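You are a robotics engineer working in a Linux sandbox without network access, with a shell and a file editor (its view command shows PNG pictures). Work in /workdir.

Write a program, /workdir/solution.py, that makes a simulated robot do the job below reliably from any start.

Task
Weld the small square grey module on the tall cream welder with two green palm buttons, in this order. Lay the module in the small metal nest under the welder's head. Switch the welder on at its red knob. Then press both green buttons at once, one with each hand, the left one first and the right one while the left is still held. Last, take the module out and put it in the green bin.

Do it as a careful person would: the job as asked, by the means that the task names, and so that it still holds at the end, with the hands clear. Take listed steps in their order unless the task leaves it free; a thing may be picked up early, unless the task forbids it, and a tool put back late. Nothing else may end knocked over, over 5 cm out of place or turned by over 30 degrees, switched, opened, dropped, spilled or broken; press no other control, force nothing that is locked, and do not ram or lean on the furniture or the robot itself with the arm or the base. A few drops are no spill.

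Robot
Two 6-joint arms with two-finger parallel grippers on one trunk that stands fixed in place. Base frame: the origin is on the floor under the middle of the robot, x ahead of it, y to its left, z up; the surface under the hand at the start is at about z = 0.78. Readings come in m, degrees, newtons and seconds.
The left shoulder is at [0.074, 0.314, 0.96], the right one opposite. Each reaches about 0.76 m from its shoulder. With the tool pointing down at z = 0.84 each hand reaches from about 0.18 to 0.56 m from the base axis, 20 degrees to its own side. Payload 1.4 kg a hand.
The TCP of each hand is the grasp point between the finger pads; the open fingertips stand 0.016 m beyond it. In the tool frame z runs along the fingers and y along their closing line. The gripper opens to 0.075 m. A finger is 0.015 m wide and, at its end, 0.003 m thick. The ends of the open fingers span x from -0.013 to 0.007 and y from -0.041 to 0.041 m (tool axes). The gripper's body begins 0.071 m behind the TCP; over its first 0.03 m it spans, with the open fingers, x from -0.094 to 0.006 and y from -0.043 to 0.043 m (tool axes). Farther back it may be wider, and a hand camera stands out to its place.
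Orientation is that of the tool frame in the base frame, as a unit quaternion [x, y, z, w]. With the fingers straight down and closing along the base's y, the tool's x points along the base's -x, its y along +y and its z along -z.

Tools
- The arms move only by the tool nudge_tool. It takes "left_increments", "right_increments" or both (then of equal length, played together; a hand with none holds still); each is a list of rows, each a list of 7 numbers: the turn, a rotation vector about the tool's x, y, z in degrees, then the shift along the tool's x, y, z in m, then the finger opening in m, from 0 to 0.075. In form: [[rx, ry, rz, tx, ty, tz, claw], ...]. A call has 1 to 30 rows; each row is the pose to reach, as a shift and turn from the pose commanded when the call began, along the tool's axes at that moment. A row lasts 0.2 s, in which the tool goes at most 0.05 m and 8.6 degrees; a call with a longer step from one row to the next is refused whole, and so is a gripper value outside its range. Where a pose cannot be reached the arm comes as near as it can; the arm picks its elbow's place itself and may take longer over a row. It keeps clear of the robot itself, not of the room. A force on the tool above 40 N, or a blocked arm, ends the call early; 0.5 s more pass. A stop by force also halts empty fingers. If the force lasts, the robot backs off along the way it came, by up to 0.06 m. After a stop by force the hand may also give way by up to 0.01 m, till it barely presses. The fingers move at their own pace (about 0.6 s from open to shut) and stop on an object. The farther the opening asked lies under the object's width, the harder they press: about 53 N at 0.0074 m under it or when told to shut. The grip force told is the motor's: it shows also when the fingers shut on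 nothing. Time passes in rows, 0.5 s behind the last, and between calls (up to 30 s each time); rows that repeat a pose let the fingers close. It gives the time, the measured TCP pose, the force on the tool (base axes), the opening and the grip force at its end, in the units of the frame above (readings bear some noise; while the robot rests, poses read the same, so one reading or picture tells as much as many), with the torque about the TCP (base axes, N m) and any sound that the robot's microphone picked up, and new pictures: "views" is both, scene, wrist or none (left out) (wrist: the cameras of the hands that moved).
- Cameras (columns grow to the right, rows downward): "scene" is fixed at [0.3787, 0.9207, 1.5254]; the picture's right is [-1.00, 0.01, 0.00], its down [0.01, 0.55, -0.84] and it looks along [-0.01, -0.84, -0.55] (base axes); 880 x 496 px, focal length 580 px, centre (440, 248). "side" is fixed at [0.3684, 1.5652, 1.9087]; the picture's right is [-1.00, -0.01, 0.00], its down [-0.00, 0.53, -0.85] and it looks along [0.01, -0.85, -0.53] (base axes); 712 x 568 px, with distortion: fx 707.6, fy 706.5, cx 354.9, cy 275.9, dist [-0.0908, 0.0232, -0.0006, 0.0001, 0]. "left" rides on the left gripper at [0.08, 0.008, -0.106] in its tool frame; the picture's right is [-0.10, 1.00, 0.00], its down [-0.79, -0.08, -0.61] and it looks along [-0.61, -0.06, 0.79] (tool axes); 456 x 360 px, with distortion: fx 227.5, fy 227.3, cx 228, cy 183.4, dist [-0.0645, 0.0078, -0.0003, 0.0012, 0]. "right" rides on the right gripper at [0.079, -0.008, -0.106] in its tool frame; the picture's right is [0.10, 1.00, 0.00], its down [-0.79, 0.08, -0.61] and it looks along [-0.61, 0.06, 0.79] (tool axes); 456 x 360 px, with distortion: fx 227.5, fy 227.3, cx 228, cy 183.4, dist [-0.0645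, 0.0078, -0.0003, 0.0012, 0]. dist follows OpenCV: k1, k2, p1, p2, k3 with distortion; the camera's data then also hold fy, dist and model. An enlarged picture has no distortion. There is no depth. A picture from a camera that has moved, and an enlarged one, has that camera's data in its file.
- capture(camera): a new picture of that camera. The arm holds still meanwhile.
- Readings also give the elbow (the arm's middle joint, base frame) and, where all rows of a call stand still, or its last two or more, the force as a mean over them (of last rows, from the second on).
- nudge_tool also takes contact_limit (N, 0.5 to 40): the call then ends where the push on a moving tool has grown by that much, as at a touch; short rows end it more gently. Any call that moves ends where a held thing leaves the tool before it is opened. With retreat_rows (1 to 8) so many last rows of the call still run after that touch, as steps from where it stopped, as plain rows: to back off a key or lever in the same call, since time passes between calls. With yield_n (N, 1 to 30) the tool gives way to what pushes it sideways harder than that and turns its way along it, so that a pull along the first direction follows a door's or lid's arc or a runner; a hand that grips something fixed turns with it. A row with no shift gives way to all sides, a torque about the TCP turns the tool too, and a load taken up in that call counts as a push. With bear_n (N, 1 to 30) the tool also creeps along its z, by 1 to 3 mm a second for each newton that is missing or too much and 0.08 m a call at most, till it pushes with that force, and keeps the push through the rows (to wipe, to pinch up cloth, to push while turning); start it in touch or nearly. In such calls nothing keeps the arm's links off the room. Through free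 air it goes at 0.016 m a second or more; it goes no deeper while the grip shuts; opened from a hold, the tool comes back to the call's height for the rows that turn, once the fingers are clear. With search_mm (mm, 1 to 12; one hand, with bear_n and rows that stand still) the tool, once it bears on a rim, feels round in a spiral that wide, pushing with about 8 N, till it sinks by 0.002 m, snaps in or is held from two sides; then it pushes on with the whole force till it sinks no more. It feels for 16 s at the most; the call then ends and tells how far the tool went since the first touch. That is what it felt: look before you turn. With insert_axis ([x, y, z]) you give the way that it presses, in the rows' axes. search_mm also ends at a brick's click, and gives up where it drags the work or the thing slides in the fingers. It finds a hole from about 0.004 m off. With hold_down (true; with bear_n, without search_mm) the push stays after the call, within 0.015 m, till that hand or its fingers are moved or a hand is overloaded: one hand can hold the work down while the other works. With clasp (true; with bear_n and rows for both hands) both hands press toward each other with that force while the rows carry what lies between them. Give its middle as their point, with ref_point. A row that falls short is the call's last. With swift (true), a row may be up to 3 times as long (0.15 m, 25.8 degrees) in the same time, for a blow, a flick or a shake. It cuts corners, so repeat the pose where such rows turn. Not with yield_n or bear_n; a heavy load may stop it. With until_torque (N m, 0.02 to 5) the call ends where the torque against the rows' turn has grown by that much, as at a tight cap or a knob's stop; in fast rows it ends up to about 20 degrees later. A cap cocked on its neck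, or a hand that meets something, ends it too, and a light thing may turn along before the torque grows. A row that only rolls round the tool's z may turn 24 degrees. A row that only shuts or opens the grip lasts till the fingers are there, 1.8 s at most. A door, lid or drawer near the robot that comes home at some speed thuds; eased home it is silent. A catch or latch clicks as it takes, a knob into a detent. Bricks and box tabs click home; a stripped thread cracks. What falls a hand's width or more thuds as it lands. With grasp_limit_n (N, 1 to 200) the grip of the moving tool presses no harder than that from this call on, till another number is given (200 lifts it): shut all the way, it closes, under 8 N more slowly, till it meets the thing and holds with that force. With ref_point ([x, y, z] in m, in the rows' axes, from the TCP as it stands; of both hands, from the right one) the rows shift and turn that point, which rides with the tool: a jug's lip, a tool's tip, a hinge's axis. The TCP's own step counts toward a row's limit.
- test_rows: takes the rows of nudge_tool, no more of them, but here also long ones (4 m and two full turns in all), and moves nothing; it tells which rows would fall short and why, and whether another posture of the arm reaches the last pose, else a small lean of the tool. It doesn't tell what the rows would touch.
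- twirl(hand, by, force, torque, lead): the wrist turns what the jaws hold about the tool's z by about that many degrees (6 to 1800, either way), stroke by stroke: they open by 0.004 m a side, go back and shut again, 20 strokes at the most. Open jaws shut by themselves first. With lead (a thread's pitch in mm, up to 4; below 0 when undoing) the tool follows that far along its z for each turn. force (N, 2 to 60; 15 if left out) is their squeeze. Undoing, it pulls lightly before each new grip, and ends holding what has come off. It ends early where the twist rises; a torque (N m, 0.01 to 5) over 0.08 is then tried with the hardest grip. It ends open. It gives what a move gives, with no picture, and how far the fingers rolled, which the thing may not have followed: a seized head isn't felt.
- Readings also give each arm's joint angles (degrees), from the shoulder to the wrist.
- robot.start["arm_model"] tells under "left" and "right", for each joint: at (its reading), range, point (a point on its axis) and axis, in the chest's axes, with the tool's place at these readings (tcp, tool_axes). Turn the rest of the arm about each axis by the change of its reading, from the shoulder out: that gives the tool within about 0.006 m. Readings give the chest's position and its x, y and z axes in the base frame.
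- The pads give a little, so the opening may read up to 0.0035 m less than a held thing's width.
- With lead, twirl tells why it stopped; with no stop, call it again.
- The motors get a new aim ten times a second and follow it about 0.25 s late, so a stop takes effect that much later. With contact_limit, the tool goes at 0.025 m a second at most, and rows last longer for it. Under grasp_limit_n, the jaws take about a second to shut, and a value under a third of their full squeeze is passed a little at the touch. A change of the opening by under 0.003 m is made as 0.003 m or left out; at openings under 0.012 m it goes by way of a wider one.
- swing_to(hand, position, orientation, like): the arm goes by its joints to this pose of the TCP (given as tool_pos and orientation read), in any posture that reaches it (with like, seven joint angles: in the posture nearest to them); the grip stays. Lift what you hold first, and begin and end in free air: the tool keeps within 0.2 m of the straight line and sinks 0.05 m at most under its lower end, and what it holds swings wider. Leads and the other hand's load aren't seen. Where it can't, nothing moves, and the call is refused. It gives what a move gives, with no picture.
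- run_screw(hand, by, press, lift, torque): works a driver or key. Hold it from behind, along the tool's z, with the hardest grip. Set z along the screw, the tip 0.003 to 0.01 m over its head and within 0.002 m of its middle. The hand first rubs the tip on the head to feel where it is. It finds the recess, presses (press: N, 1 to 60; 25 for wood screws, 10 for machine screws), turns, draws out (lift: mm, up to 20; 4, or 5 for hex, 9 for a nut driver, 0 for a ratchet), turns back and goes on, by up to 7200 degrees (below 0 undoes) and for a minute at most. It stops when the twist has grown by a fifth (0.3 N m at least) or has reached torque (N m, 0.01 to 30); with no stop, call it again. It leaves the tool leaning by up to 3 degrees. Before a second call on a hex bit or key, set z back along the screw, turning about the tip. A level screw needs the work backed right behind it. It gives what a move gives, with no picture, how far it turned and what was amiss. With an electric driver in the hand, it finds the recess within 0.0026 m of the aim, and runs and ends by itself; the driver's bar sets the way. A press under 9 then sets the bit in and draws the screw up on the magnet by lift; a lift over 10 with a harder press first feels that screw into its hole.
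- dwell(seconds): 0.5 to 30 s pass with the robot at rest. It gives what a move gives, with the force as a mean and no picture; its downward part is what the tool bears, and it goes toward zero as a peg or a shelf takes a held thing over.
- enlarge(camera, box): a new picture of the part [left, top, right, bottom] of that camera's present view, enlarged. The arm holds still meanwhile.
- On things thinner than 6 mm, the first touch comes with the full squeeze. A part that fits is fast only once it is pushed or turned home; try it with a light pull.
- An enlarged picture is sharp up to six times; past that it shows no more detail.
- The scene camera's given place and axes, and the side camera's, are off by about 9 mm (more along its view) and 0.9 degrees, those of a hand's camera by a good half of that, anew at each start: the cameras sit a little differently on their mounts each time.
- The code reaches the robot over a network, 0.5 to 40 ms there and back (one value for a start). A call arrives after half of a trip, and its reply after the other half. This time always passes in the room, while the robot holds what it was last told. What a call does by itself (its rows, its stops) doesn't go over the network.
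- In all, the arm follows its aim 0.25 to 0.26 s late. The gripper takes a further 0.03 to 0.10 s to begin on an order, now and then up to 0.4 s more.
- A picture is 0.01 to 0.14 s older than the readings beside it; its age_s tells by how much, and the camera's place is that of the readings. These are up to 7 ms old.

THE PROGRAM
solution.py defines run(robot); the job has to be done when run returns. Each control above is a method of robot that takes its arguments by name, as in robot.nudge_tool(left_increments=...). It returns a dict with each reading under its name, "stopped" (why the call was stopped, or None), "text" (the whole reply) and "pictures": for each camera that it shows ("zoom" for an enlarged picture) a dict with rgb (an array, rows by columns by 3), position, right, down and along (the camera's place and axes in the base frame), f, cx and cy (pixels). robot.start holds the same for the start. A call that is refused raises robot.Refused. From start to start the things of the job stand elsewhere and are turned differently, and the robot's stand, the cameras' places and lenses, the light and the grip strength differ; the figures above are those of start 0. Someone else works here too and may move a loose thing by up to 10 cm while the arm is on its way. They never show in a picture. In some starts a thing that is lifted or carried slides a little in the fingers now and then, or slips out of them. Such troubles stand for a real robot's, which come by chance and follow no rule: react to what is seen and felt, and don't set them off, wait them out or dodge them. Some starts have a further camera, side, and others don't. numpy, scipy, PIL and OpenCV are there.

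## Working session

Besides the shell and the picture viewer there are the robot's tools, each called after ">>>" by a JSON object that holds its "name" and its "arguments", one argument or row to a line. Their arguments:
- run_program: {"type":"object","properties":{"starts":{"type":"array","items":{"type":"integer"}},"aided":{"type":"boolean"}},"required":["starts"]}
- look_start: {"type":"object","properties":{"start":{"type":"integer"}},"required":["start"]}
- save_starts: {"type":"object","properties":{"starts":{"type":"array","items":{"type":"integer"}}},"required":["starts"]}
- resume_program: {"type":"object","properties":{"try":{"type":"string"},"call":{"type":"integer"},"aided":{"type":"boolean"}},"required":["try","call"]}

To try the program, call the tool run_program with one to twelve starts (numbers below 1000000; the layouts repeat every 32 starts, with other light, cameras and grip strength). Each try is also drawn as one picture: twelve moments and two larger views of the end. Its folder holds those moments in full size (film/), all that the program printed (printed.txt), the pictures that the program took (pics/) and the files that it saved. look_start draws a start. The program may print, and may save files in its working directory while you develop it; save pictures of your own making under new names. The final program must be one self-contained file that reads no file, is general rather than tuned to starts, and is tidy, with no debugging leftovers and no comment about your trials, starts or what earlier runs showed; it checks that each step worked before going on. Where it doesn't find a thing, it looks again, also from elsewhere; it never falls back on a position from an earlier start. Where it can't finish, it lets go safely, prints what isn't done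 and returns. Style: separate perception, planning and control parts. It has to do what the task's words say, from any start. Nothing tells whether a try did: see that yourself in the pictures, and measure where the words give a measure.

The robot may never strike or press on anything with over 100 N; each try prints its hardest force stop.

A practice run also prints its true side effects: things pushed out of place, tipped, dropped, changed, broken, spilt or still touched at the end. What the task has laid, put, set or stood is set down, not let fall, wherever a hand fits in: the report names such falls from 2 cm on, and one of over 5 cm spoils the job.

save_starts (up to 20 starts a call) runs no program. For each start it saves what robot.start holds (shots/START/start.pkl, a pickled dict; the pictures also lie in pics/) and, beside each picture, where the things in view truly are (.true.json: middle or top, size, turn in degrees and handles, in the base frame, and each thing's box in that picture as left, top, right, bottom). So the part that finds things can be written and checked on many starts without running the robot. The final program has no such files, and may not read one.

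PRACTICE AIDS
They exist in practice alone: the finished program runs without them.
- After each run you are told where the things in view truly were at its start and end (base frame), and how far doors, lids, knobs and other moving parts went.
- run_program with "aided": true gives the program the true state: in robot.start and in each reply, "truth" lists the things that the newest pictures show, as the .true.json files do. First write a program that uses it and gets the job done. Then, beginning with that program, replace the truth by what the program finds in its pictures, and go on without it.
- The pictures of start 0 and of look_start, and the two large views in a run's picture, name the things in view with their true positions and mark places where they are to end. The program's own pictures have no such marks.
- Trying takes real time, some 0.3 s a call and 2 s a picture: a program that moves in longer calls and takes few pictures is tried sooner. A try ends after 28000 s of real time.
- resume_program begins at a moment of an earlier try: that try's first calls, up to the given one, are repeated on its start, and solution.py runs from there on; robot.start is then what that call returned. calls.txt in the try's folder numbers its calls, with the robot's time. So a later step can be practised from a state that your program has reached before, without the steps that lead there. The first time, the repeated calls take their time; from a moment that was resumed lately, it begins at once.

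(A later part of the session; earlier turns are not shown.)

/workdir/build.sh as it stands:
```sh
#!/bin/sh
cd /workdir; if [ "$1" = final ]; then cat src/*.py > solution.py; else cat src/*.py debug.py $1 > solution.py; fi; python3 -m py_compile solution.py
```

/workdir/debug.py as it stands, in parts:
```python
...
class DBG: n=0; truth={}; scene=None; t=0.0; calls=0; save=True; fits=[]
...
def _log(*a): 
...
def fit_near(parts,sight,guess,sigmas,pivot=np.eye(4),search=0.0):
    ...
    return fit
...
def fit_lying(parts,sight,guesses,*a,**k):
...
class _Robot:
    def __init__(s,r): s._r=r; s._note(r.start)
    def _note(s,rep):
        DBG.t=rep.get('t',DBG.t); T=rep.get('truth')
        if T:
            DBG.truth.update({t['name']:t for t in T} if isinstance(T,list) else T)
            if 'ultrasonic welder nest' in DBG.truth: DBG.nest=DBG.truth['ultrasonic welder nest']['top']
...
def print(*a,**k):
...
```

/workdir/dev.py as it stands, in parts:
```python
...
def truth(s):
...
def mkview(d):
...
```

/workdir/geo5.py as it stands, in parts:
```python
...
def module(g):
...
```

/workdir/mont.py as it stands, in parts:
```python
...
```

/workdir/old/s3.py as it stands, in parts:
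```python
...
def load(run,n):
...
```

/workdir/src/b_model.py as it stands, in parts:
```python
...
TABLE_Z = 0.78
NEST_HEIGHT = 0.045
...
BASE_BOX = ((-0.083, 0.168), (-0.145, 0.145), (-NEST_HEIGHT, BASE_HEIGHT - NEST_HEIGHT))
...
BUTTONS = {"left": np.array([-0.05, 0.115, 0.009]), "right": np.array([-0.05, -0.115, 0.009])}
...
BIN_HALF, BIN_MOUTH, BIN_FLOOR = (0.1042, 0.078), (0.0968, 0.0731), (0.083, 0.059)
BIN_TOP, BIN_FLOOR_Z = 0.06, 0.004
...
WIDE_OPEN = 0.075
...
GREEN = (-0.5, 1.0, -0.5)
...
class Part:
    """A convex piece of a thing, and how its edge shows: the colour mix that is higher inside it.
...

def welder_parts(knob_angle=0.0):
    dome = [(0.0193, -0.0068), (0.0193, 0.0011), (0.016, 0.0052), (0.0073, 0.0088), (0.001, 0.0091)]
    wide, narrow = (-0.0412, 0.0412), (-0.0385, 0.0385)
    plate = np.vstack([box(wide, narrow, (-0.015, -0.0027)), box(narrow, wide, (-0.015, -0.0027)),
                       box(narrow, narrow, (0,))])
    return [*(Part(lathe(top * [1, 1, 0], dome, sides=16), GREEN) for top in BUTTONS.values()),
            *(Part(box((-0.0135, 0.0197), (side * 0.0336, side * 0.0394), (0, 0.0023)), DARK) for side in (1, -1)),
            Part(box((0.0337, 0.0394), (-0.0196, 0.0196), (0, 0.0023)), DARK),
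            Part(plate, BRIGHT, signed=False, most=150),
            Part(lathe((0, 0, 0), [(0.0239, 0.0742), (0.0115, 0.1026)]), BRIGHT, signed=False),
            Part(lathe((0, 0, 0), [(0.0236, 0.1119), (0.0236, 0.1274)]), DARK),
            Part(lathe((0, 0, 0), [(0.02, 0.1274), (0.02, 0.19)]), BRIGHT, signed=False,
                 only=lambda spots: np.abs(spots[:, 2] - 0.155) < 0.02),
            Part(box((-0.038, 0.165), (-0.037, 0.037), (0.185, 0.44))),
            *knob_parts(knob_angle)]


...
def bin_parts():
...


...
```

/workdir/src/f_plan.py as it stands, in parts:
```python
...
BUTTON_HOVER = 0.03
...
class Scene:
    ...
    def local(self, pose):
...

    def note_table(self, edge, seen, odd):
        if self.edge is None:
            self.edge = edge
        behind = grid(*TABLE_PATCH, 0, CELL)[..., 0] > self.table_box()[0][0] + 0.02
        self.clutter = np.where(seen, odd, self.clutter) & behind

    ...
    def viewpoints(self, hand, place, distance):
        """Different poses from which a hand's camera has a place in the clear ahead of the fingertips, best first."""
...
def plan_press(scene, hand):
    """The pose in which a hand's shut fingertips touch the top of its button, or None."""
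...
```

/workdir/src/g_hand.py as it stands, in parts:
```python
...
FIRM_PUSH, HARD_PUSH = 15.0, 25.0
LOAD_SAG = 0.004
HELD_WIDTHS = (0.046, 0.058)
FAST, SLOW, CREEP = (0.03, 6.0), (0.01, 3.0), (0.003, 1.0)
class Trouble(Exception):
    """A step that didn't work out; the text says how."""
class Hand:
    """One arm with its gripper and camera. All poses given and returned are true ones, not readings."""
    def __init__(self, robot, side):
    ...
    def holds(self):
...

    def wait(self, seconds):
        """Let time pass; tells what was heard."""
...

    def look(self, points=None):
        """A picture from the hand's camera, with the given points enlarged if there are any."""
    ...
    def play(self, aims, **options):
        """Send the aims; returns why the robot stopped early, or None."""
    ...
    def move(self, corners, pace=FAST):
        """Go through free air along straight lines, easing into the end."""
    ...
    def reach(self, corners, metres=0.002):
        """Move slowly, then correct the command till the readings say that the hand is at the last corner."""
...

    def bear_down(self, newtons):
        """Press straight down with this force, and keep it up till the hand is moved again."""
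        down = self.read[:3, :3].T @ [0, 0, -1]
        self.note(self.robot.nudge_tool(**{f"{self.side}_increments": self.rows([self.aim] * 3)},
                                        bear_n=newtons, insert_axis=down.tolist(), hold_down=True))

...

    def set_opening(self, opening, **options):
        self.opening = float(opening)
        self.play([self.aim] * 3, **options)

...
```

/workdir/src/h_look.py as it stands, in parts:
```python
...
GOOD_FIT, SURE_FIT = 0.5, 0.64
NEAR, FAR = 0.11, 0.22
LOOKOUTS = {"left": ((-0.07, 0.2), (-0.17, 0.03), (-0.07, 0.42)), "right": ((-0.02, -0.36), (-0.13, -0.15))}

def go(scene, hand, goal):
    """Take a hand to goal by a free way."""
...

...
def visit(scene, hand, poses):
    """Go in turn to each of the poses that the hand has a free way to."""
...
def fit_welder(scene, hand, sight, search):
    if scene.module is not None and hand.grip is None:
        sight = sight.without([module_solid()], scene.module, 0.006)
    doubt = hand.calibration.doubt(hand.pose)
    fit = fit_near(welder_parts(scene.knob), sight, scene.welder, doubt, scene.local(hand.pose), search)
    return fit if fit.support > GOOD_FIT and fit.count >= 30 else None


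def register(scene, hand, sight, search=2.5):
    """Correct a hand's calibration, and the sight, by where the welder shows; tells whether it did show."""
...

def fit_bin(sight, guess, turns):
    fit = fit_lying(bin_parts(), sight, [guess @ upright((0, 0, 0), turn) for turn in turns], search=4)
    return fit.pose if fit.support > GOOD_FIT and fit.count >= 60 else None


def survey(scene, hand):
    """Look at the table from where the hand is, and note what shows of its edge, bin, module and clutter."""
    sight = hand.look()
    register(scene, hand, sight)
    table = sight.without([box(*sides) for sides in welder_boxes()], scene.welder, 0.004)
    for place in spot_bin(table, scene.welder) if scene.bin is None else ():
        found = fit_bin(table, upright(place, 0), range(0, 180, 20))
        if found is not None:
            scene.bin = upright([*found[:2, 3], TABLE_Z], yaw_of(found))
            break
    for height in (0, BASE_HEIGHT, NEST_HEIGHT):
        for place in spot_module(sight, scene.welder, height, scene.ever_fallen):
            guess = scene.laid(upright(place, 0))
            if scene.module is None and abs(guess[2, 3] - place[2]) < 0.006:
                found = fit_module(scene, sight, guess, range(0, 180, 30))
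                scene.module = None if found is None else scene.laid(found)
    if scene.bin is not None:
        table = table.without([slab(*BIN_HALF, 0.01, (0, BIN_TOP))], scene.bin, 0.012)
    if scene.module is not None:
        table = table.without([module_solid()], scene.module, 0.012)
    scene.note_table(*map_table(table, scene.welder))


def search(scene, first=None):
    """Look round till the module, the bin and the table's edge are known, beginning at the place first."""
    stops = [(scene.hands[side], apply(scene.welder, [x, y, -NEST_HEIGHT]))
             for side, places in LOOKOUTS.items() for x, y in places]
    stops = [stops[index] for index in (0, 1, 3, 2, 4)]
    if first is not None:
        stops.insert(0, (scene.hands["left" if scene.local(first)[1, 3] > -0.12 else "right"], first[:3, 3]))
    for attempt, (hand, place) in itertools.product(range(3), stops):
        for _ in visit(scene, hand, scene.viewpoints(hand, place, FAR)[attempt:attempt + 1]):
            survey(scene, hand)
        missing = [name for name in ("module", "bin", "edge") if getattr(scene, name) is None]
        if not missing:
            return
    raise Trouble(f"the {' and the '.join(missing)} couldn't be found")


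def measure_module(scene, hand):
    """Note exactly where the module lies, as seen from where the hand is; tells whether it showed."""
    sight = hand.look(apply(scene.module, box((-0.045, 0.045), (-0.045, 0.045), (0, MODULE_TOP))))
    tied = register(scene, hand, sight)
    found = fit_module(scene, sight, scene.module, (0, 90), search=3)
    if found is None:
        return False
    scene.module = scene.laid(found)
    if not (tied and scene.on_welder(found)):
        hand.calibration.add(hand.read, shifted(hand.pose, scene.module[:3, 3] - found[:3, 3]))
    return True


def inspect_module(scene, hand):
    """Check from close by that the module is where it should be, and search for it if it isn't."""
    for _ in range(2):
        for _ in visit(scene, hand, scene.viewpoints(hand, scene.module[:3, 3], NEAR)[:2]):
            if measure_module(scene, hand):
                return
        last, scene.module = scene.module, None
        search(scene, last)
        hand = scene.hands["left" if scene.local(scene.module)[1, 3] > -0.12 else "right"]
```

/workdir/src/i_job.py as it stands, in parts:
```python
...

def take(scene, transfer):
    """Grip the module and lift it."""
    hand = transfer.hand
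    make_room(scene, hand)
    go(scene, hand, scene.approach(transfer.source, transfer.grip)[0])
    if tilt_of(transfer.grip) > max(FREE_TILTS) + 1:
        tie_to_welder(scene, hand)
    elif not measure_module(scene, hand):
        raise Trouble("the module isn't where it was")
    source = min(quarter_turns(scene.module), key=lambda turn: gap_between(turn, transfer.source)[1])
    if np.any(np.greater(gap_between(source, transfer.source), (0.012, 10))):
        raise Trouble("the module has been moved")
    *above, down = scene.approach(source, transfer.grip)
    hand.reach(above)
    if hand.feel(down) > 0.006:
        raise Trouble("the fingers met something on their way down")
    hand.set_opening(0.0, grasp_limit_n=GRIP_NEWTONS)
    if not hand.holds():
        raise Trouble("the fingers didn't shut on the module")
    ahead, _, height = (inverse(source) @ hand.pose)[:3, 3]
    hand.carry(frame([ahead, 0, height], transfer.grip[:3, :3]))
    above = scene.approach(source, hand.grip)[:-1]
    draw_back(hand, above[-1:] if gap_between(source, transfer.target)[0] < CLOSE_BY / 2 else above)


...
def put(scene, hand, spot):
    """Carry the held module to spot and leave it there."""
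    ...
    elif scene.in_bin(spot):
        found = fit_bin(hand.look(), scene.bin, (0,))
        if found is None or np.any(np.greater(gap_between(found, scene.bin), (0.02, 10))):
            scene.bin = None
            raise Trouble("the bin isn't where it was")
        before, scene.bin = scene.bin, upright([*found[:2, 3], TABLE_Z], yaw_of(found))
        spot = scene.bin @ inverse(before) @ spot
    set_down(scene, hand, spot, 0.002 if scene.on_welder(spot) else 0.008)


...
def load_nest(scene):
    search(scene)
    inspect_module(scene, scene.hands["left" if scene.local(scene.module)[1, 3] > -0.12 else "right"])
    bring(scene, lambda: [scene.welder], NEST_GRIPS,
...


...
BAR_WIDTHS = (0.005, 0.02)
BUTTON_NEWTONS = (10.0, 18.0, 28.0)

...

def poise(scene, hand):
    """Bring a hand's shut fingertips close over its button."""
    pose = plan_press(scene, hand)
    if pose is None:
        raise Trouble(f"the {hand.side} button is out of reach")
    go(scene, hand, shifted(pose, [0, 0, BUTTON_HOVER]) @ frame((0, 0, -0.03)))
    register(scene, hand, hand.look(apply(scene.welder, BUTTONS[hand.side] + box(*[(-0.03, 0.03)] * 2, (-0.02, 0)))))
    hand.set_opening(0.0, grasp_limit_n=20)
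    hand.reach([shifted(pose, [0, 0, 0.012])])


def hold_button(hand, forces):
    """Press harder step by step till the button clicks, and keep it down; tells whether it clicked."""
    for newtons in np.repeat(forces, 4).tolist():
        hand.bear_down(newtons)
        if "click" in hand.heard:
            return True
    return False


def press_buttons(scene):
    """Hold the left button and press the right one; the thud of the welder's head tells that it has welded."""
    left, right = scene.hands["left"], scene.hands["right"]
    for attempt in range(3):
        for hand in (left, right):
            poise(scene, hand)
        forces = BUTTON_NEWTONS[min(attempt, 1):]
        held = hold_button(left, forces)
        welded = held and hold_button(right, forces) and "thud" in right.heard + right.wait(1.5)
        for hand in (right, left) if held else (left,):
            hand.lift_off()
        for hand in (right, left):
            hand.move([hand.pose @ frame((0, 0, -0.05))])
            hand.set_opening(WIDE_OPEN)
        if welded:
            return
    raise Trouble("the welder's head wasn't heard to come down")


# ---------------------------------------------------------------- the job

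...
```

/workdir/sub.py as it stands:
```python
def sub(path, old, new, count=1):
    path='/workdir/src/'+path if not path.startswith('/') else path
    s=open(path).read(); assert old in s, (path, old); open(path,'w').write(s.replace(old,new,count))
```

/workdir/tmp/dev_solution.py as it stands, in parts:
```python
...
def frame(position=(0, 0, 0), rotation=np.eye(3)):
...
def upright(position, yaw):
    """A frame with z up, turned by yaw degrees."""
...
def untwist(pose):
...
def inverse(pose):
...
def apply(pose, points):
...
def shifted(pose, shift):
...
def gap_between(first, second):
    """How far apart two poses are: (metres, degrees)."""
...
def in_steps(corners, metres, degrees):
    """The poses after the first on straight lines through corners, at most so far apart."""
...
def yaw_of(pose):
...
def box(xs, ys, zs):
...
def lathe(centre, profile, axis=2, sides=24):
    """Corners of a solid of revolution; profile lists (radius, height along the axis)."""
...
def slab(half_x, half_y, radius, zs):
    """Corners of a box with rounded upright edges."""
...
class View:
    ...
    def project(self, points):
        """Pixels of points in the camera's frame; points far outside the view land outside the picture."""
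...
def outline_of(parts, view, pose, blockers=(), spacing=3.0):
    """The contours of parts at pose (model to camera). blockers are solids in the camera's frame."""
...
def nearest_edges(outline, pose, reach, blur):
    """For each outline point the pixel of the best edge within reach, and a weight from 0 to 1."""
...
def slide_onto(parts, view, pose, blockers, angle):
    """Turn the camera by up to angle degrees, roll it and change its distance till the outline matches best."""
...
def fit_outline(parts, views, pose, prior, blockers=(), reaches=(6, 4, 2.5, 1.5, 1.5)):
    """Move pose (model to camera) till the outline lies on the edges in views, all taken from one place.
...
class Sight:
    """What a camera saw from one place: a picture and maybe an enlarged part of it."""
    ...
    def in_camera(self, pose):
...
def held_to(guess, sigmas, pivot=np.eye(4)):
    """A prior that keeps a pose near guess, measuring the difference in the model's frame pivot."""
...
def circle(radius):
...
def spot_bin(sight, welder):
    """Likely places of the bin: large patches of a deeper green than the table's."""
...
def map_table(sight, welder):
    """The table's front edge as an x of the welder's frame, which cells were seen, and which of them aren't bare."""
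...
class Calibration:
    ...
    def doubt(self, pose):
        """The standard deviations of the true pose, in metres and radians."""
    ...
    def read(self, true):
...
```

View /workdir/tmp/m.png

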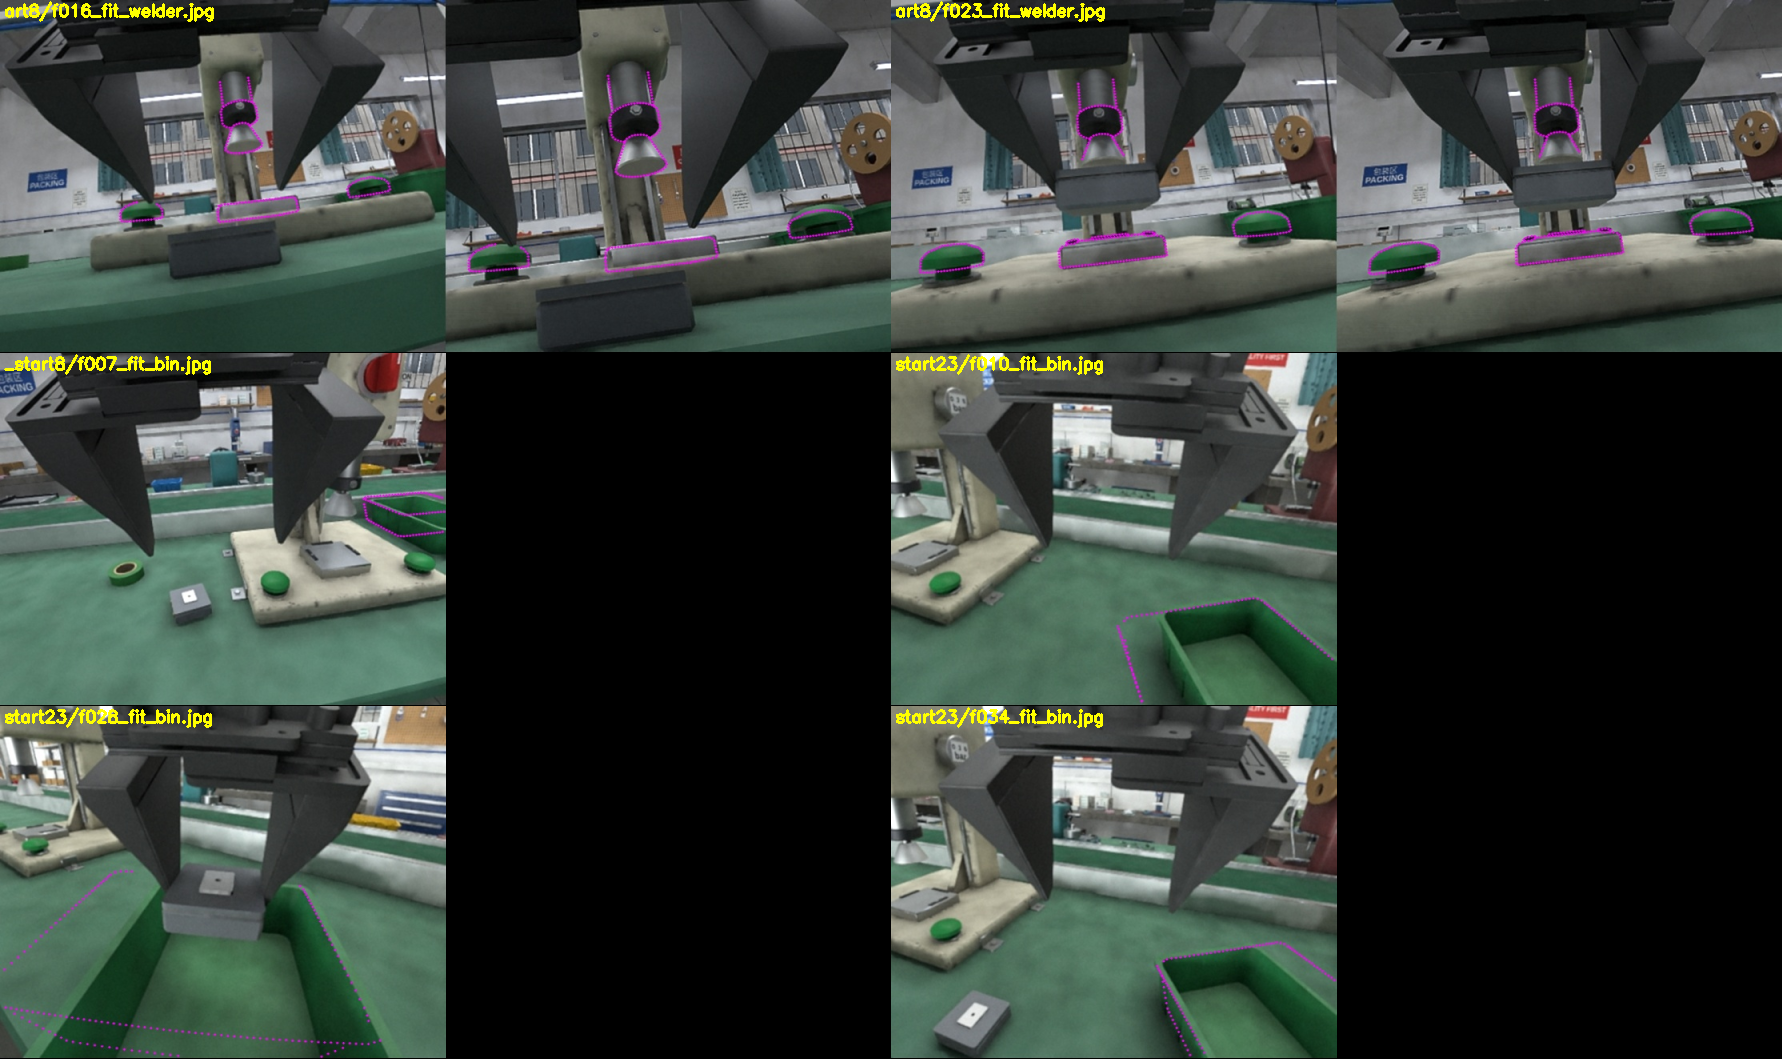

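```bash
cd /workdir && python3 - <<'E'
from sub import sub
sub('b_model.py','''            Part(box((-0.038, 0.165), (-0.037, 0.037), (0.185, 0.44))),
''','''            Part(box((-0.038, 0.165), (-0.037, 0.037), (0.185, 0.44))),
            Part(box(BASE_BOX[0], BASE_BOX[1], (-NEST_HEIGHT, -0.0155))),
''')
sub('h_look.py','''def fit_bin(sight, guess, turns):
    fit = fit_lying(bin_parts(), sight, [guess @ upright((0, 0, 0), turn) for turn in turns], search=4)
    return fit.pose if fit.support > GOOD_FIT and fit.count >= 60 else None


def survey(scene, hand):
    """Look at the table from where the hand is, and note what shows of its edge, bin, module and clutter."""
''','''def fit_bin(sight, guess, turns):
    return fit_lying(bin_parts(), sight, [guess @ upright((0, 0, 0), turn) for turn in turns], search=4)


def survey(scene, hand):
    """Look at the table from where the hand is, and note what shows of its edge, bin, module and clutter.

    Returns the places where the bin may be, if it is still unknown and didn't show well enough.
    """
''')
sub('h_look.py','''    for place in spot_bin(table, scene.welder) if scene.bin is None else ():
        found = fit_bin(table, upright(place, 0), range(0, 180, 20))
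        if found is not None:
            scene.bin = upright([*found[:2, 3], TABLE_Z], yaw_of(found))
            break
''','''    glimpses = spot_bin(table, scene.welder) if scene.bin is None else []
    for place in glimpses:
        fit = fit_bin(table, upright(place, 0), range(0, 180, 20))
        rim = sight.views[0].project(apply(sight.in_camera(fit.pose), slab(*BIN_HALF, 0.02, (BIN_TOP,))))
        if fit.support > SURE_FIT and fit.count >= 80 and sight.views[0].holds(rim).mean() > 0.7:
            scene.bin = upright([*fit.pose[:2, 3], TABLE_Z], yaw_of(fit.pose))
            break
''')
sub('h_look.py','''    scene.note_table(*map_table(table, scene.welder))
''','''    scene.note_table(*map_table(table, scene.welder))
    return glimpses if scene.bin is None else []


def survey_at(scene, place, attempt):
    """Survey a place with the nearer hand, from another side at each attempt."""
    hand = scene.nearer_hand(place)
    for _ in visit(scene, hand, scene.viewpoints(hand, place, FAR)[attempt:attempt + 1]):
        return survey(scene, hand)
    return []
''')
s=open('src/h_look.py').read()
a=s.index('def search('); b=s.index('def measure_module')
s=s[:a]+'''def search(scene, first=()):
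    """Look round till the module, the bin and the table's edge are known, beginning at the places first."""
    places = [*first, *(apply(scene.welder, [x, y, -NEST_HEIGHT]) for x, y in LOOKOUTS)]
    for attempt, place in itertools.product(range(3), places):
        for glimpse in survey_at(scene, place, attempt)[:1]:
            survey_at(scene, glimpse, attempt)
        missing = [name for name in ("module", "bin", "edge") if getattr(scene, name) is None]
        if not missing:
            return
    raise Trouble(f"the {' and the '.join(missing)} couldn't be found")


'''+s[b:]
s=s.replace('''LOOKOUTS = {"left": ((-0.07, 0.2), (-0.17, 0.03), (-0.07, 0.42)), "right": ((-0.02, -0.36), (-0.13, -0.15))}''','''LOOKOUTS = ((-0.07, 0.2), (-0.17, 0.03), (-0.07, 0.42), (-0.02, -0.36), (-0.13, -0.15))''')
s=s.replace('''        search(scene, last)
        hand = scene.hands["left" if scene.local(scene.module)[1, 3] > -0.12 else "right"]''','''        search(scene, [last[:3, 3]])
        hand = scene.nearer_hand(scene.module[:3, 3])''')
open('src/h_look.py','w').write(s)
sub('f_plan.py','''    def note_table(''','''    def nearer_hand(self, place):
        """The hand on this place's side of the welder; the left one looks after what is in front of it."""
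        return self.hands["left" if apply(inverse(self.welder), place)[1] > -0.12 else "right"]

    def note_table(''')
sub('i_job.py','''    inspect_module(scene, scene.hands["left" if scene.local(scene.module)[1, 3] > -0.12 else "right"])''','''    inspect_module(scene, scene.nearer_hand(scene.module[:3, 3]))''')
sub('i_job.py','''        found = fit_bin(hand.look(), scene.bin, (0,))
        if found is None or np.any(np.greater(gap_between(found, scene.bin), (0.02, 10))):
            scene.bin = None
            raise Trouble("the bin isn't where it was")
        before, scene.bin = scene.bin, upright([*found[:2, 3], TABLE_Z], yaw_of(found))
        spot = scene.bin @ inverse(before) @ spot
''','''        spot = tie_to_bin(scene, hand) @ spot
''')
sub('i_job.py','''def take(scene, transfer):''','''def tie_to_bin(scene, hand):
    """Note where the bin shows from over it, and tell by how much that differs from where it was thought to be."""
    fit, before = fit_bin(hand.look(), scene.bin, (0,)), scene.bin
    if fit.support < GOOD_FIT or np.any(np.greater(gap_between(fit.pose, before), (0.025, 10))):
        scene.bin = None
        raise Trouble("the bin isn't where it was")
    scene.bin = upright([*fit.pose[:2, 3], TABLE_Z], yaw_of(fit.pose))
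    return scene.bin @ inverse(before)


def take(scene, transfer):''')

# buttons
s=open('src/g_hand.py').read()
a=s.index('    def bear_down('); b=s.index('    def set_opening(')
s=s[:a]+'''    def push_down(self, pose):
        """Push a step harder on what lies at pose, keeping over it."""
        aside = pose[:2, 3] - self.pose[:2, 3]
        return self.play(in_steps([self.aim, shifted(self.aim, [*0.5 * aside, -PUSH_STEP])], *CREEP))

'''+s[b:]
s=s.replace('LOAD_SAG = 0.004','LOAD_SAG, PUSH_STEP = 0.004, 0.012')
open('src/g_hand.py','w').write(s)
s=open('src/i_job.py').read()
a=s.index('def poise('); b=s.index('# ---------------------------------------------------------------- the job')
s=s[:a]+'''def poise(scene, hand):
    """Bring a hand's shut fingertips close over its button; returns the pose in which they will touch it."""
    pose = plan_press(scene, hand)
    if pose is None:
        raise Trouble(f"the {hand.side} button is out of reach")
    go(scene, hand, shifted(pose, [0, 0, BUTTON_HOVER]) @ frame((0, 0, -0.03)))
    register(scene, hand, hand.look(apply(scene.welder, BUTTONS[hand.side] + box(*[(-0.03, 0.03)] * 2, (-0.02, 0)))))
    hand.set_opening(0.0, grasp_limit_n=20)
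    hand.reach([shifted(pose, [0, 0, 0.012])])
    return pose


def hold_button(hand, pose):
    """Push harder till the button clicks, then one step more, which keeps it down; tells all that was heard."""
    heard = ""
    for _ in range(MOST_PUSHES):
        clicked = "click" in heard
        stopped = hand.push_down(pose)
        heard += hand.heard
        if clicked or stopped or hand.pose[2, 3] < pose[2, 3] - 0.016:
            break
    return heard


def press_buttons(scene):
    """Hold the left button and press the right one; the thud of the welder's head tells that it has welded."""
    left, right = scene.hands["left"], scene.hands["right"]
    for _ in range(3):
        poses = {hand: poise(scene, hand) for hand in (left, right)}
        above = {hand: shifted(hand.aim, [0, 0, 0.02]) for hand in poses}
        held = "click" in hold_button(left, poses[left])
        welded = held and "thud" in hold_button(right, poses[right]) + right.wait(1.5)
        for hand in (right, left):
            hand.play(in_steps([hand.aim, above[hand]], *SLOW))
            hand.move([hand.pose @ frame((0, 0, -0.05))])
            hand.set_opening(WIDE_OPEN)
        if welded:
            return
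    raise Trouble("the welder's head wasn't heard to come down")


'''+s[b:]
s=s.replace('BUTTON_NEWTONS = (10.0, 18.0, 28.0)','MOST_PUSHES = 8')
open('src/i_job.py','w').write(s)
open('debug.py','a').write('''
_pd=Hand.push_down
def _pdn(self,pose):
    r=_pd(self,pose); DBG.robot.capture(camera='scene')
    _log('push',self.side,(self.pose[:3,3]-pose[:3,3])*1e3,DBG.last[self.side+'_wrist_force'],{k[18:]:round(v['now'],4) for k,v in DBG.truth.items() if k.startswith('ultra') and 'now' in v and 'power' not in k}); return r
Hand.push_down=_pdn
''')
sub('/workdir/debug.py',"def __init__(s,r): s._r=r; s._note(r.start)","def __init__(s,r): s._r=r; s._note(r.start); DBG.robot=s")
sub('/workdir/debug.py',"        DBG.t=rep.get('t',DBG.t); T=rep.get('truth')","        DBG.t=rep.get('t',DBG.t); T=rep.get('truth')\n        if 'left_wrist_force' in rep: DBG.last=rep")
E
./build.sh && cat > t9.py <<'E'
from dev import *
print({tuple(np.round(truth(s)['parts bin']['size'],3)) for s in range(32) if 'parts bin' in truth(s)},{tuple(np.round(truth(s)['switch module']['size'],3)) for s in range(32)})
for run,ns in (('024_start8',(16,19,22,23,26)),('024_start4',(12,20)),('021_start3',(12,13,20))):
    F={f['n']:f for f in pickle.load(open(f'runs/{run}/fits.pkl','rb'))}
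    for n in ns:
        f=F[n]; s=Sight([mkview(d) for d in f['views']],f['camera'],f['blockers'])
        fit=fit_near(welder_parts(f['scene']['knob']),s,f['guess'],f['sigmas'],f['pivot'],f['search'])
        print(run,n,round(fit.support,2),fit.count,(untwist(inverse(f['pivot'])@inverse(f['guess'])@fit.pose@f['pivot'])*[1e3,1e3,1e3,57,57,57]).round(1),(untwist(inverse(f['pivot'])@inverse(f['guess'])@f['fit']@f['pivot'])*[1e3,1e3,1e3,57,57,57]).round(1))
E
python3 t9.py
```

```text
{(np.float64(0.2), np.float64(0.15), np.float64(0.06))} {(np.float64(0.052), np.float64(0.052), np.float64(0.02))}
024_start8 16 0.51 435 [-2.3  1.4 -2.3 -0.5 -0.5  0.1] [ 0.2  0.7 -3.1  0.1 -0.4 -0.5]
024_start8 19 0.5 443 [-1.8 -1.1 -0.6  0.1 -1.  -0.4] [-1.4 -1.1 -3.6  0.6 -0.1 -0.7]
024_start8 22 0.49 438 [-2.  -1.2 -1.4  0.2 -0.8 -0.6] [-1.9 -1.6 -4.5  0.6  0.1 -1. ]
024_start8 23 0.6 589 [ 0.8 -1.3 -1.5  0.1 -0.4 -0.1] [ 0.8 -1.3 -1.5  0.1 -0.4 -0.1]
024_start8 26 0.66 173 [-1.6 -0.9  0.   0.9  0.1  0.4] [-1.6 -0.9  0.   0.9  0.1  0.4]
024_start4 12 0.57 160 [-0.8 -0.8  2.2  0.3  0.8 -0.4] [-0.8 -0.8  2.2  0.3  0.8 -0.4]
024_start4 20 0.67 372 [ 1.6 -1.9  3.4  0.1  0.2  0.5] [ 1.5 -2.1  3.   0.   0.4  0.5]
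021_start3 12 0.68 261 [ 5.5 -1.   5.5 -0.6  0.6 -0.4] [ 5.1 -1.   4.7 -0.7  1.  -0.4]
021_start3 13 0.77 559 [-2.3  1.3  4.4 -0.7 -0.5  1.1] [-2.3  1.3  4.4 -0.7 -0.5  1.1]
021_start3 20 0.58 166 [ 2.3 -1.9  8.2  0.1  0.6  1. ] [ 2.3 -1.9  8.2  0.1  0.6  1. ]
```

```bash
cd /workdir && cat > t9.py <<'E'
from dev import *
names='Lbtn Rbtn railL railR railB plate horn collar shaft head base disc bar'.split()
ims=[]
for run,ns in (('024_start8',(16,19,23)),('024_start4',(20,21)),('021_start3',(12,13,16,20,21))):
    F={f['n']:f for f in pickle.load(open(f'runs/{run}/fits.pkl','rb'))}
    for n in ns:
        f=F[n]; s=Sight([mkview(d) for d in f['views']],f['camera'],f['blockers']); P=welder_parts(f['scene']['knob'])
        fit=fit_near(P,s,f['guess'],f['sigmas'],f['pivot'],f['search']); v=s.views[-1]; pose=s.in_camera(fit.pose)
        o=outline_of(P,v,pose,s.blockers); e,w=nearest_edges(o,pose,3,0.8); px=v.project(apply(pose,o.points)); g=((e-px)*o.normals).sum(1)
        print(run[4:],n,round(fit.support,2),' '.join(f'{names[i]}:{(o.owner==i).sum()}/{np.mean((w>.15)[o.owner==i]):.1f}/{np.mean(((w>.15)&(abs(g)<.9))[o.owner==i]):.1f}' for i in np.unique(o.owner)))
        if (run,n) in(('024_start8',16),('024_start8',23)):
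            k=3; im=cv2.resize(v.rgb[...,::-1],None,fx=k,fy=k,interpolation=cv2.INTER_CUBIC)
            for p,ww,gg in zip(px,w,g): cv2.circle(im,tuple(np.round((p+.5)*k-.5).astype(int)),2,(0,255,255) if ww>.15 and abs(gg)<.9 else (0,0,255) if ww>.15 else (255,0,0),-1)
            lo=np.maximum((px.min(0)*k-30).astype(int),0); hi=(px.max(0)*k+30).astype(int)
            im=im[lo[1]:hi[1],lo[0]:hi[0]][::-1,::-1]; ims.append(cv2.resize(im,(1400,int(1400*im.shape[0]/im.shape[1]))))
cv2.imwrite('tmp/a.png',np.vstack(ims))
E
python3 t9.py
```

```text
start8 16 0.51 Lbtn:40/0.6/0.2 Rbtn:51/0.5/0.4 railL:1/1.0/0.0 plate:48/0.8/0.7 horn:50/0.9/0.7 collar:41/1.0/0.6 shaft:24/1.0/0.4
start8 19 0.5 Lbtn:42/0.6/0.4 Rbtn:51/0.4/0.1 railL:2/0.5/0.0 plate:48/1.0/0.6 horn:50/0.8/0.8 collar:41/1.0/0.6 shaft:24/1.0/0.6
start8 23 0.6 Lbtn:58/0.8/0.6 Rbtn:51/0.5/0.3 railL:9/1.0/1.0 railR:9/1.0/0.6 railB:25/0.9/0.9 plate:65/1.0/0.3 horn:23/1.0/0.7 collar:37/1.0/0.8 shaft:21/1.0/0.9
start4 20 0.67 Lbtn:49/0.6/0.5 Rbtn:55/0.8/0.5 railL:6/0.7/0.5 railR:3/0.0/0.0 plate:52/1.0/0.9 horn:25/0.9/0.8 collar:22/1.0/0.6 shaft:12/1.0/0.9
start4 21 0.85 Lbtn:56/0.8/0.7 Rbtn:50/1.0/0.8 railL:9/1.0/1.0 railR:10/1.0/0.9 railB:25/1.0/1.0 plate:65/1.0/0.5 horn:22/1.0/1.0 collar:36/1.0/0.9 shaft:22/0.9/0.6
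start3 12 0.68 Lbtn:42/0.8/0.8 Rbtn:49/0.9/0.5 railL:14/1.0/0.9 railR:3/1.0/0.0 plate:64/1.0/0.7
start3 13 0.77 Lbtn:54/0.8/0.7 Rbtn:49/0.9/0.7 railL:8/1.0/1.0 railR:10/1.0/1.0 railB:24/1.0/0.8 plate:61/1.0/0.4 horn:21/1.0/1.0 collar:34/1.0/0.8 shaft:20/0.9/0.8
start3 16 0.73 Lbtn:56/0.8/0.7 Rbtn:51/0.8/0.7 railL:4/1.0/1.0 railR:5/1.0/1.0 plate:55/1.0/0.3 horn:44/1.0/0.8 collar:37/1.0/0.8 shaft:21/1.0/0.7
start3 20 0.58 disc:63/1.0/0.6 bar:42/0.9/0.5
start3 21 0.42 disc:65/0.8/0.5 bar:43/0.2/0.1
```

View /workdir/tmp/a.png

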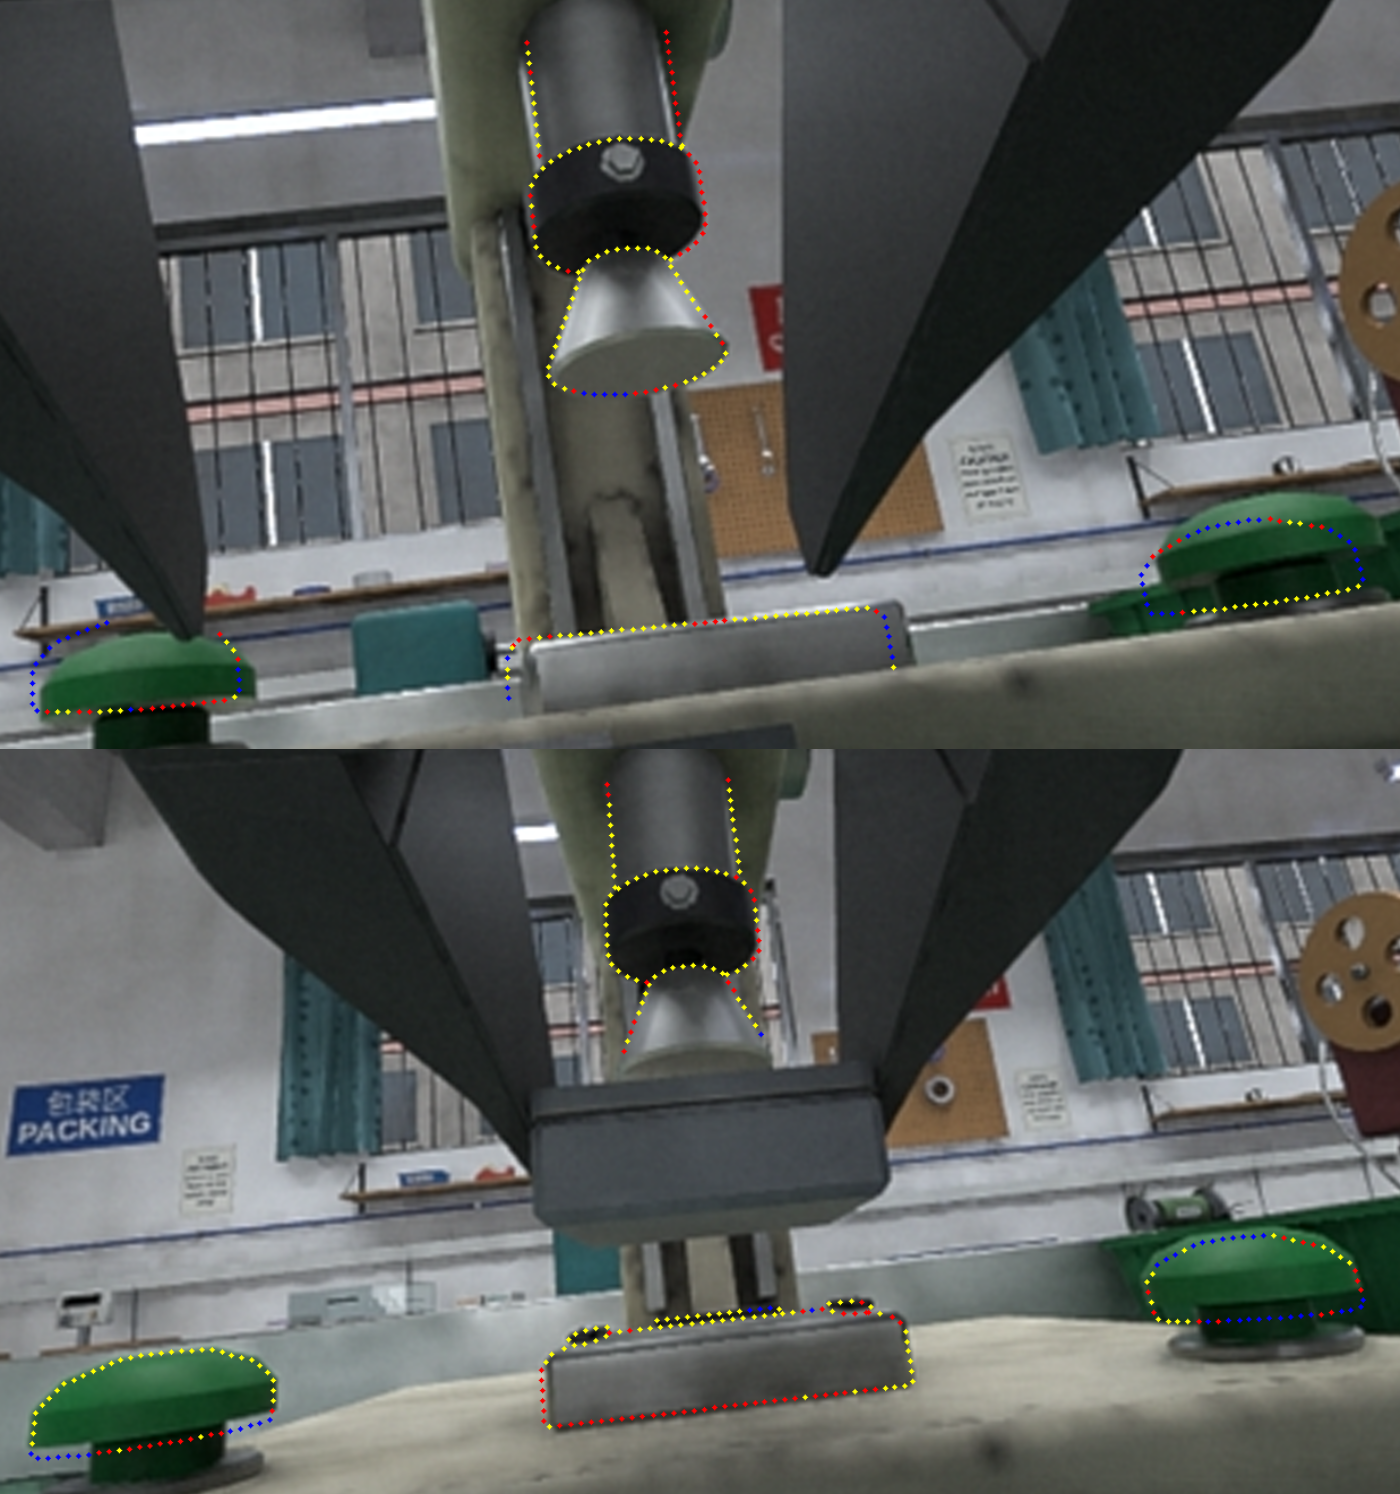

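```bash
cd /workdir && cat > t9.py <<'E'
from dev import *
U=[1e3,1e3,1e3,57,57,57]
def parts2(k):
    P=welder_parts(k)
    for p in P[:2]: p.only=lambda s: s[:,2]>-0.0065
    return P
for run,ns in (('024_start8',(16,19,22,23)),('024_start4',(12,20)),('021_start3',(12,16))):
    F={f['n']:f for f in pickle.load(open(f'runs/{run}/fits.pkl','rb'))}
    for n in ns:
      f=F[n]; s=Sight([mkview(d) for d in f['views']],f['camera'],f['blockers'])
      for P in (welder_parts(0),parts2(0)):
        out=[]
        start=s.in_camera(f['guess']); prior=held_to(start,f['sigmas'],f['pivot'])
        for tag,pose in (('none',start),('sl',slide_onto(P,s.views[0],start,s.blockers,2.5)),('sl4',slide_onto(P,s.views[0],start,s.blockers,4))):
            r=fit_outline(P,s.views[:1],pose,prior,s.blockers,reaches=(6,4,2.5)); fit=fit_outline(P,s.views,r.pose,prior,s.blockers,reaches=(2.5,1.5,1.2))
            out.append(f"{tag} {fit.support:.2f} {(untwist(inverse(f['pivot'])@inverse(start)@fit.pose@f['pivot'])*U).round(1)}".replace('  ',' '))
        print(run[4:],n,' | '.join(out))
E
python3 t9.py
```

```text
start8 16 none 0.46 [-1.2 0.5 -0.3 -0.2 -1. -0.4] | sl 0.51 [-2.3 1.4 -2.3 -0.5 -0.5 0.1] | sl4 0.52 [-1.8 1.1 -1.9 -0.4 -0.6 -0. ]
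start8 16 none 0.73 [-2.4 -0.1 -4.  0.7 0.4 -1.5] | sl 0.74 [-2.4 -0.1 -4.  0.7 0.4 -1.5] | sl4 0.74 [-2.4 -0.1 -4.  0.7 0.4 -1.5]
start8 19 none 0.49 [-1.7 -1.2 -0.6 0.1 -1. -0.4] | sl 0.50 [-1.8 -1.1 -0.6 0.1 -1. -0.4] | sl4 0.50 [-1.8 -1.1 -0.6 0.1 -1. -0.4]
start8 19 none 0.75 [-3. -1.2 -3.9 0.9 0.3 -1.2] | sl 0.75 [-3. -1.2 -3.9 0.9 0.3 -1.3] | sl4 0.75 [-3. -1.2 -3.9 0.9 0.3 -1.3]
start8 22 none 0.50 [-2.1 -1.3 -1.9 0.3 -0.7 -0.7] | sl 0.49 [-2. -1.2 -1.4 0.2 -0.8 -0.6] | sl4 0.50 [-2.1 -1.2 -1.6 0.3 -0.8 -0.6]
start8 22 none 0.74 [-2.9 -1.3 -4.  0.9 0.2 -1.2] | sl 0.75 [-2.9 -1.4 -4.1 0.9 0.2 -1.2] | sl4 0.75 [-2.9 -1.4 -4.1 0.9 0.2 -1.2]
start8 23 none 0.60 [ 0.8 -1.3 -1.5 0.1 -0.4 -0.1] | sl 0.60 [ 0.8 -1.3 -1.5 0.1 -0.4 -0.1] | sl4 0.60 [ 0.8 -1.3 -1.5 0.1 -0.4 -0.1]
start8 23 none 0.67 [ 1.4 -1.4 -1.5 0.1 -0.6 -0.1] | sl 0.67 [ 1.4 -1.4 -1.5 0.1 -0.6 -0.1] | sl4 0.67 [ 1.4 -1.4 -1.5 0.1 -0.6 -0.1]
start4 12 none 0.57 [-0.8 -0.9 2.3 0.2 0.8 -0.4] | sl 0.57 [-0.8 -0.8 2.2 0.3 0.8 -0.4] | sl4 0.55 [-0.7 -0.8 2.2 0.3 0.8 -0.4]
start4 12 none 0.63 [-0.2 -0.7 1.8 0.1 0.7 -0.3] | sl 0.63 [-0.2 -0.7 1.8 0.1 0.7 -0.3] | sl4 0.63 [-0.2 -0.7 1.8 0.1 0.7 -0.3]
start4 20 none 0.67 [ 1.6 -1.9 3.4 0.1 0.2 0.5] | sl 0.67 [ 1.6 -1.9 3.4 0.1 0.2 0.5] | sl4 0.53 [ 4.2 -1.6 1.1 -0.6 -0.  0.9]
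start4 20 none 0.80 [ 1.6 -2.  3.4 0.1 0.2 0.5] | sl 0.80 [ 1.6 -1.9 3.4 0.1 0.2 0.5] | sl4 0.80 [ 1.6 -1.9 3.4 0.1 0.2 0.5]
start3 12 none 0.42 [ 1.9 -0.2 2.9 -0.6 0.8 0.6] | sl 0.68 [ 5.5 -1.  5.5 -0.6 0.6 -0.4] | sl4 0.68 [ 5.5 -1.  5.5 -0.6 0.6 -0.4]
start3 12 none 0.31 [ 1.7 -1.2 -0.1 0.3 0.4 0.4] | sl 0.79 [ 5.5 -1.  5.5 -0.6 0.6 -0.3] | sl4 0.79 [ 5.5 -1.  5.5 -0.6 0.6 -0.3]
start3 16 none 0.73 [ 0.1 -2.5 -1.  0.3 -0.  0.2] | sl 0.73 [ 0.1 -2.5 -1.  0.3 -0.  0.2] | sl4 0.73 [ 0.1 -2.5 -1.  0.3 -0.  0.2]
start3 16 none 0.77 [ 0.3 -2.5 -1.  0.3 -0.1 0.2] | sl 0.77 [ 0.3 -2.5 -1.  0.3 -0.1 0.2] | sl4 0.77 [ 0.3 -2.5 -1.  0.3 -0.1 0.2]
```

```bash
cd /workdir && python3 - <<'E'
from sub import sub
sub('b_model.py','''def welder_parts(knob_angle=0.0):
''','''def welder_parts(knob_angle, from_low):
    """Seen from low down, the lower rim of a button is lost against its green stem."""
''')
sub('b_model.py','''    return [*(Part(lathe(top * [1, 1, 0], dome, sides=16), GREEN) for top in BUTTONS.values()),''','''    rim = (lambda spots: spots[:, 2] > -0.0065) if from_low else None
    return [*(Part(lathe(top * [1, 1, 0], dome, sides=16), GREEN, only=rim) for top in BUTTONS.values()),''')
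sub('h_look.py','''    doubt = hand.calibration.doubt(hand.pose)
    fit = fit_near(welder_parts(scene.knob), sight, scene.welder, doubt, scene.local(hand.pose), search)
''','''    parts = welder_parts(scene.knob, from_low=scene.local(sight.camera)[2, 3] < 0.08)
    fit = fit_near(parts, sight, scene.welder, hand.calibration.doubt(hand.pose), scene.local(hand.pose), search)
''')
E
./build.sh && cat > sm.sh <<'E'
#!/bin/sh
# sm.sh RUNNO : one short block per start
for d in /workdir/runs/$1_start*; do echo "== $(basename $d) $(tail -1 $d/log.txt)"; grep -hE 'PLAN|Trying|Stopped|STOPPED|wasn|TEXT' $d/log.txt | sed 's/  */ /g; s/\[ /[/g; s/edge -0.[0-9]*//; s/\(\.[0-9]\)[0-9]\{3,\}/\1/g; s/TEXT heard: //; s/the force on the tool changed.*//' | cut -c1-130 | awk '{ if ($0 ~ /\] (click|thud)/) {printf "%s; ", $0; f=1} else { if(f) print ""; f=0; print } } END{if(f) print ""}'; done
E
chmod +x sm.sh
```

```text
(no output)
```

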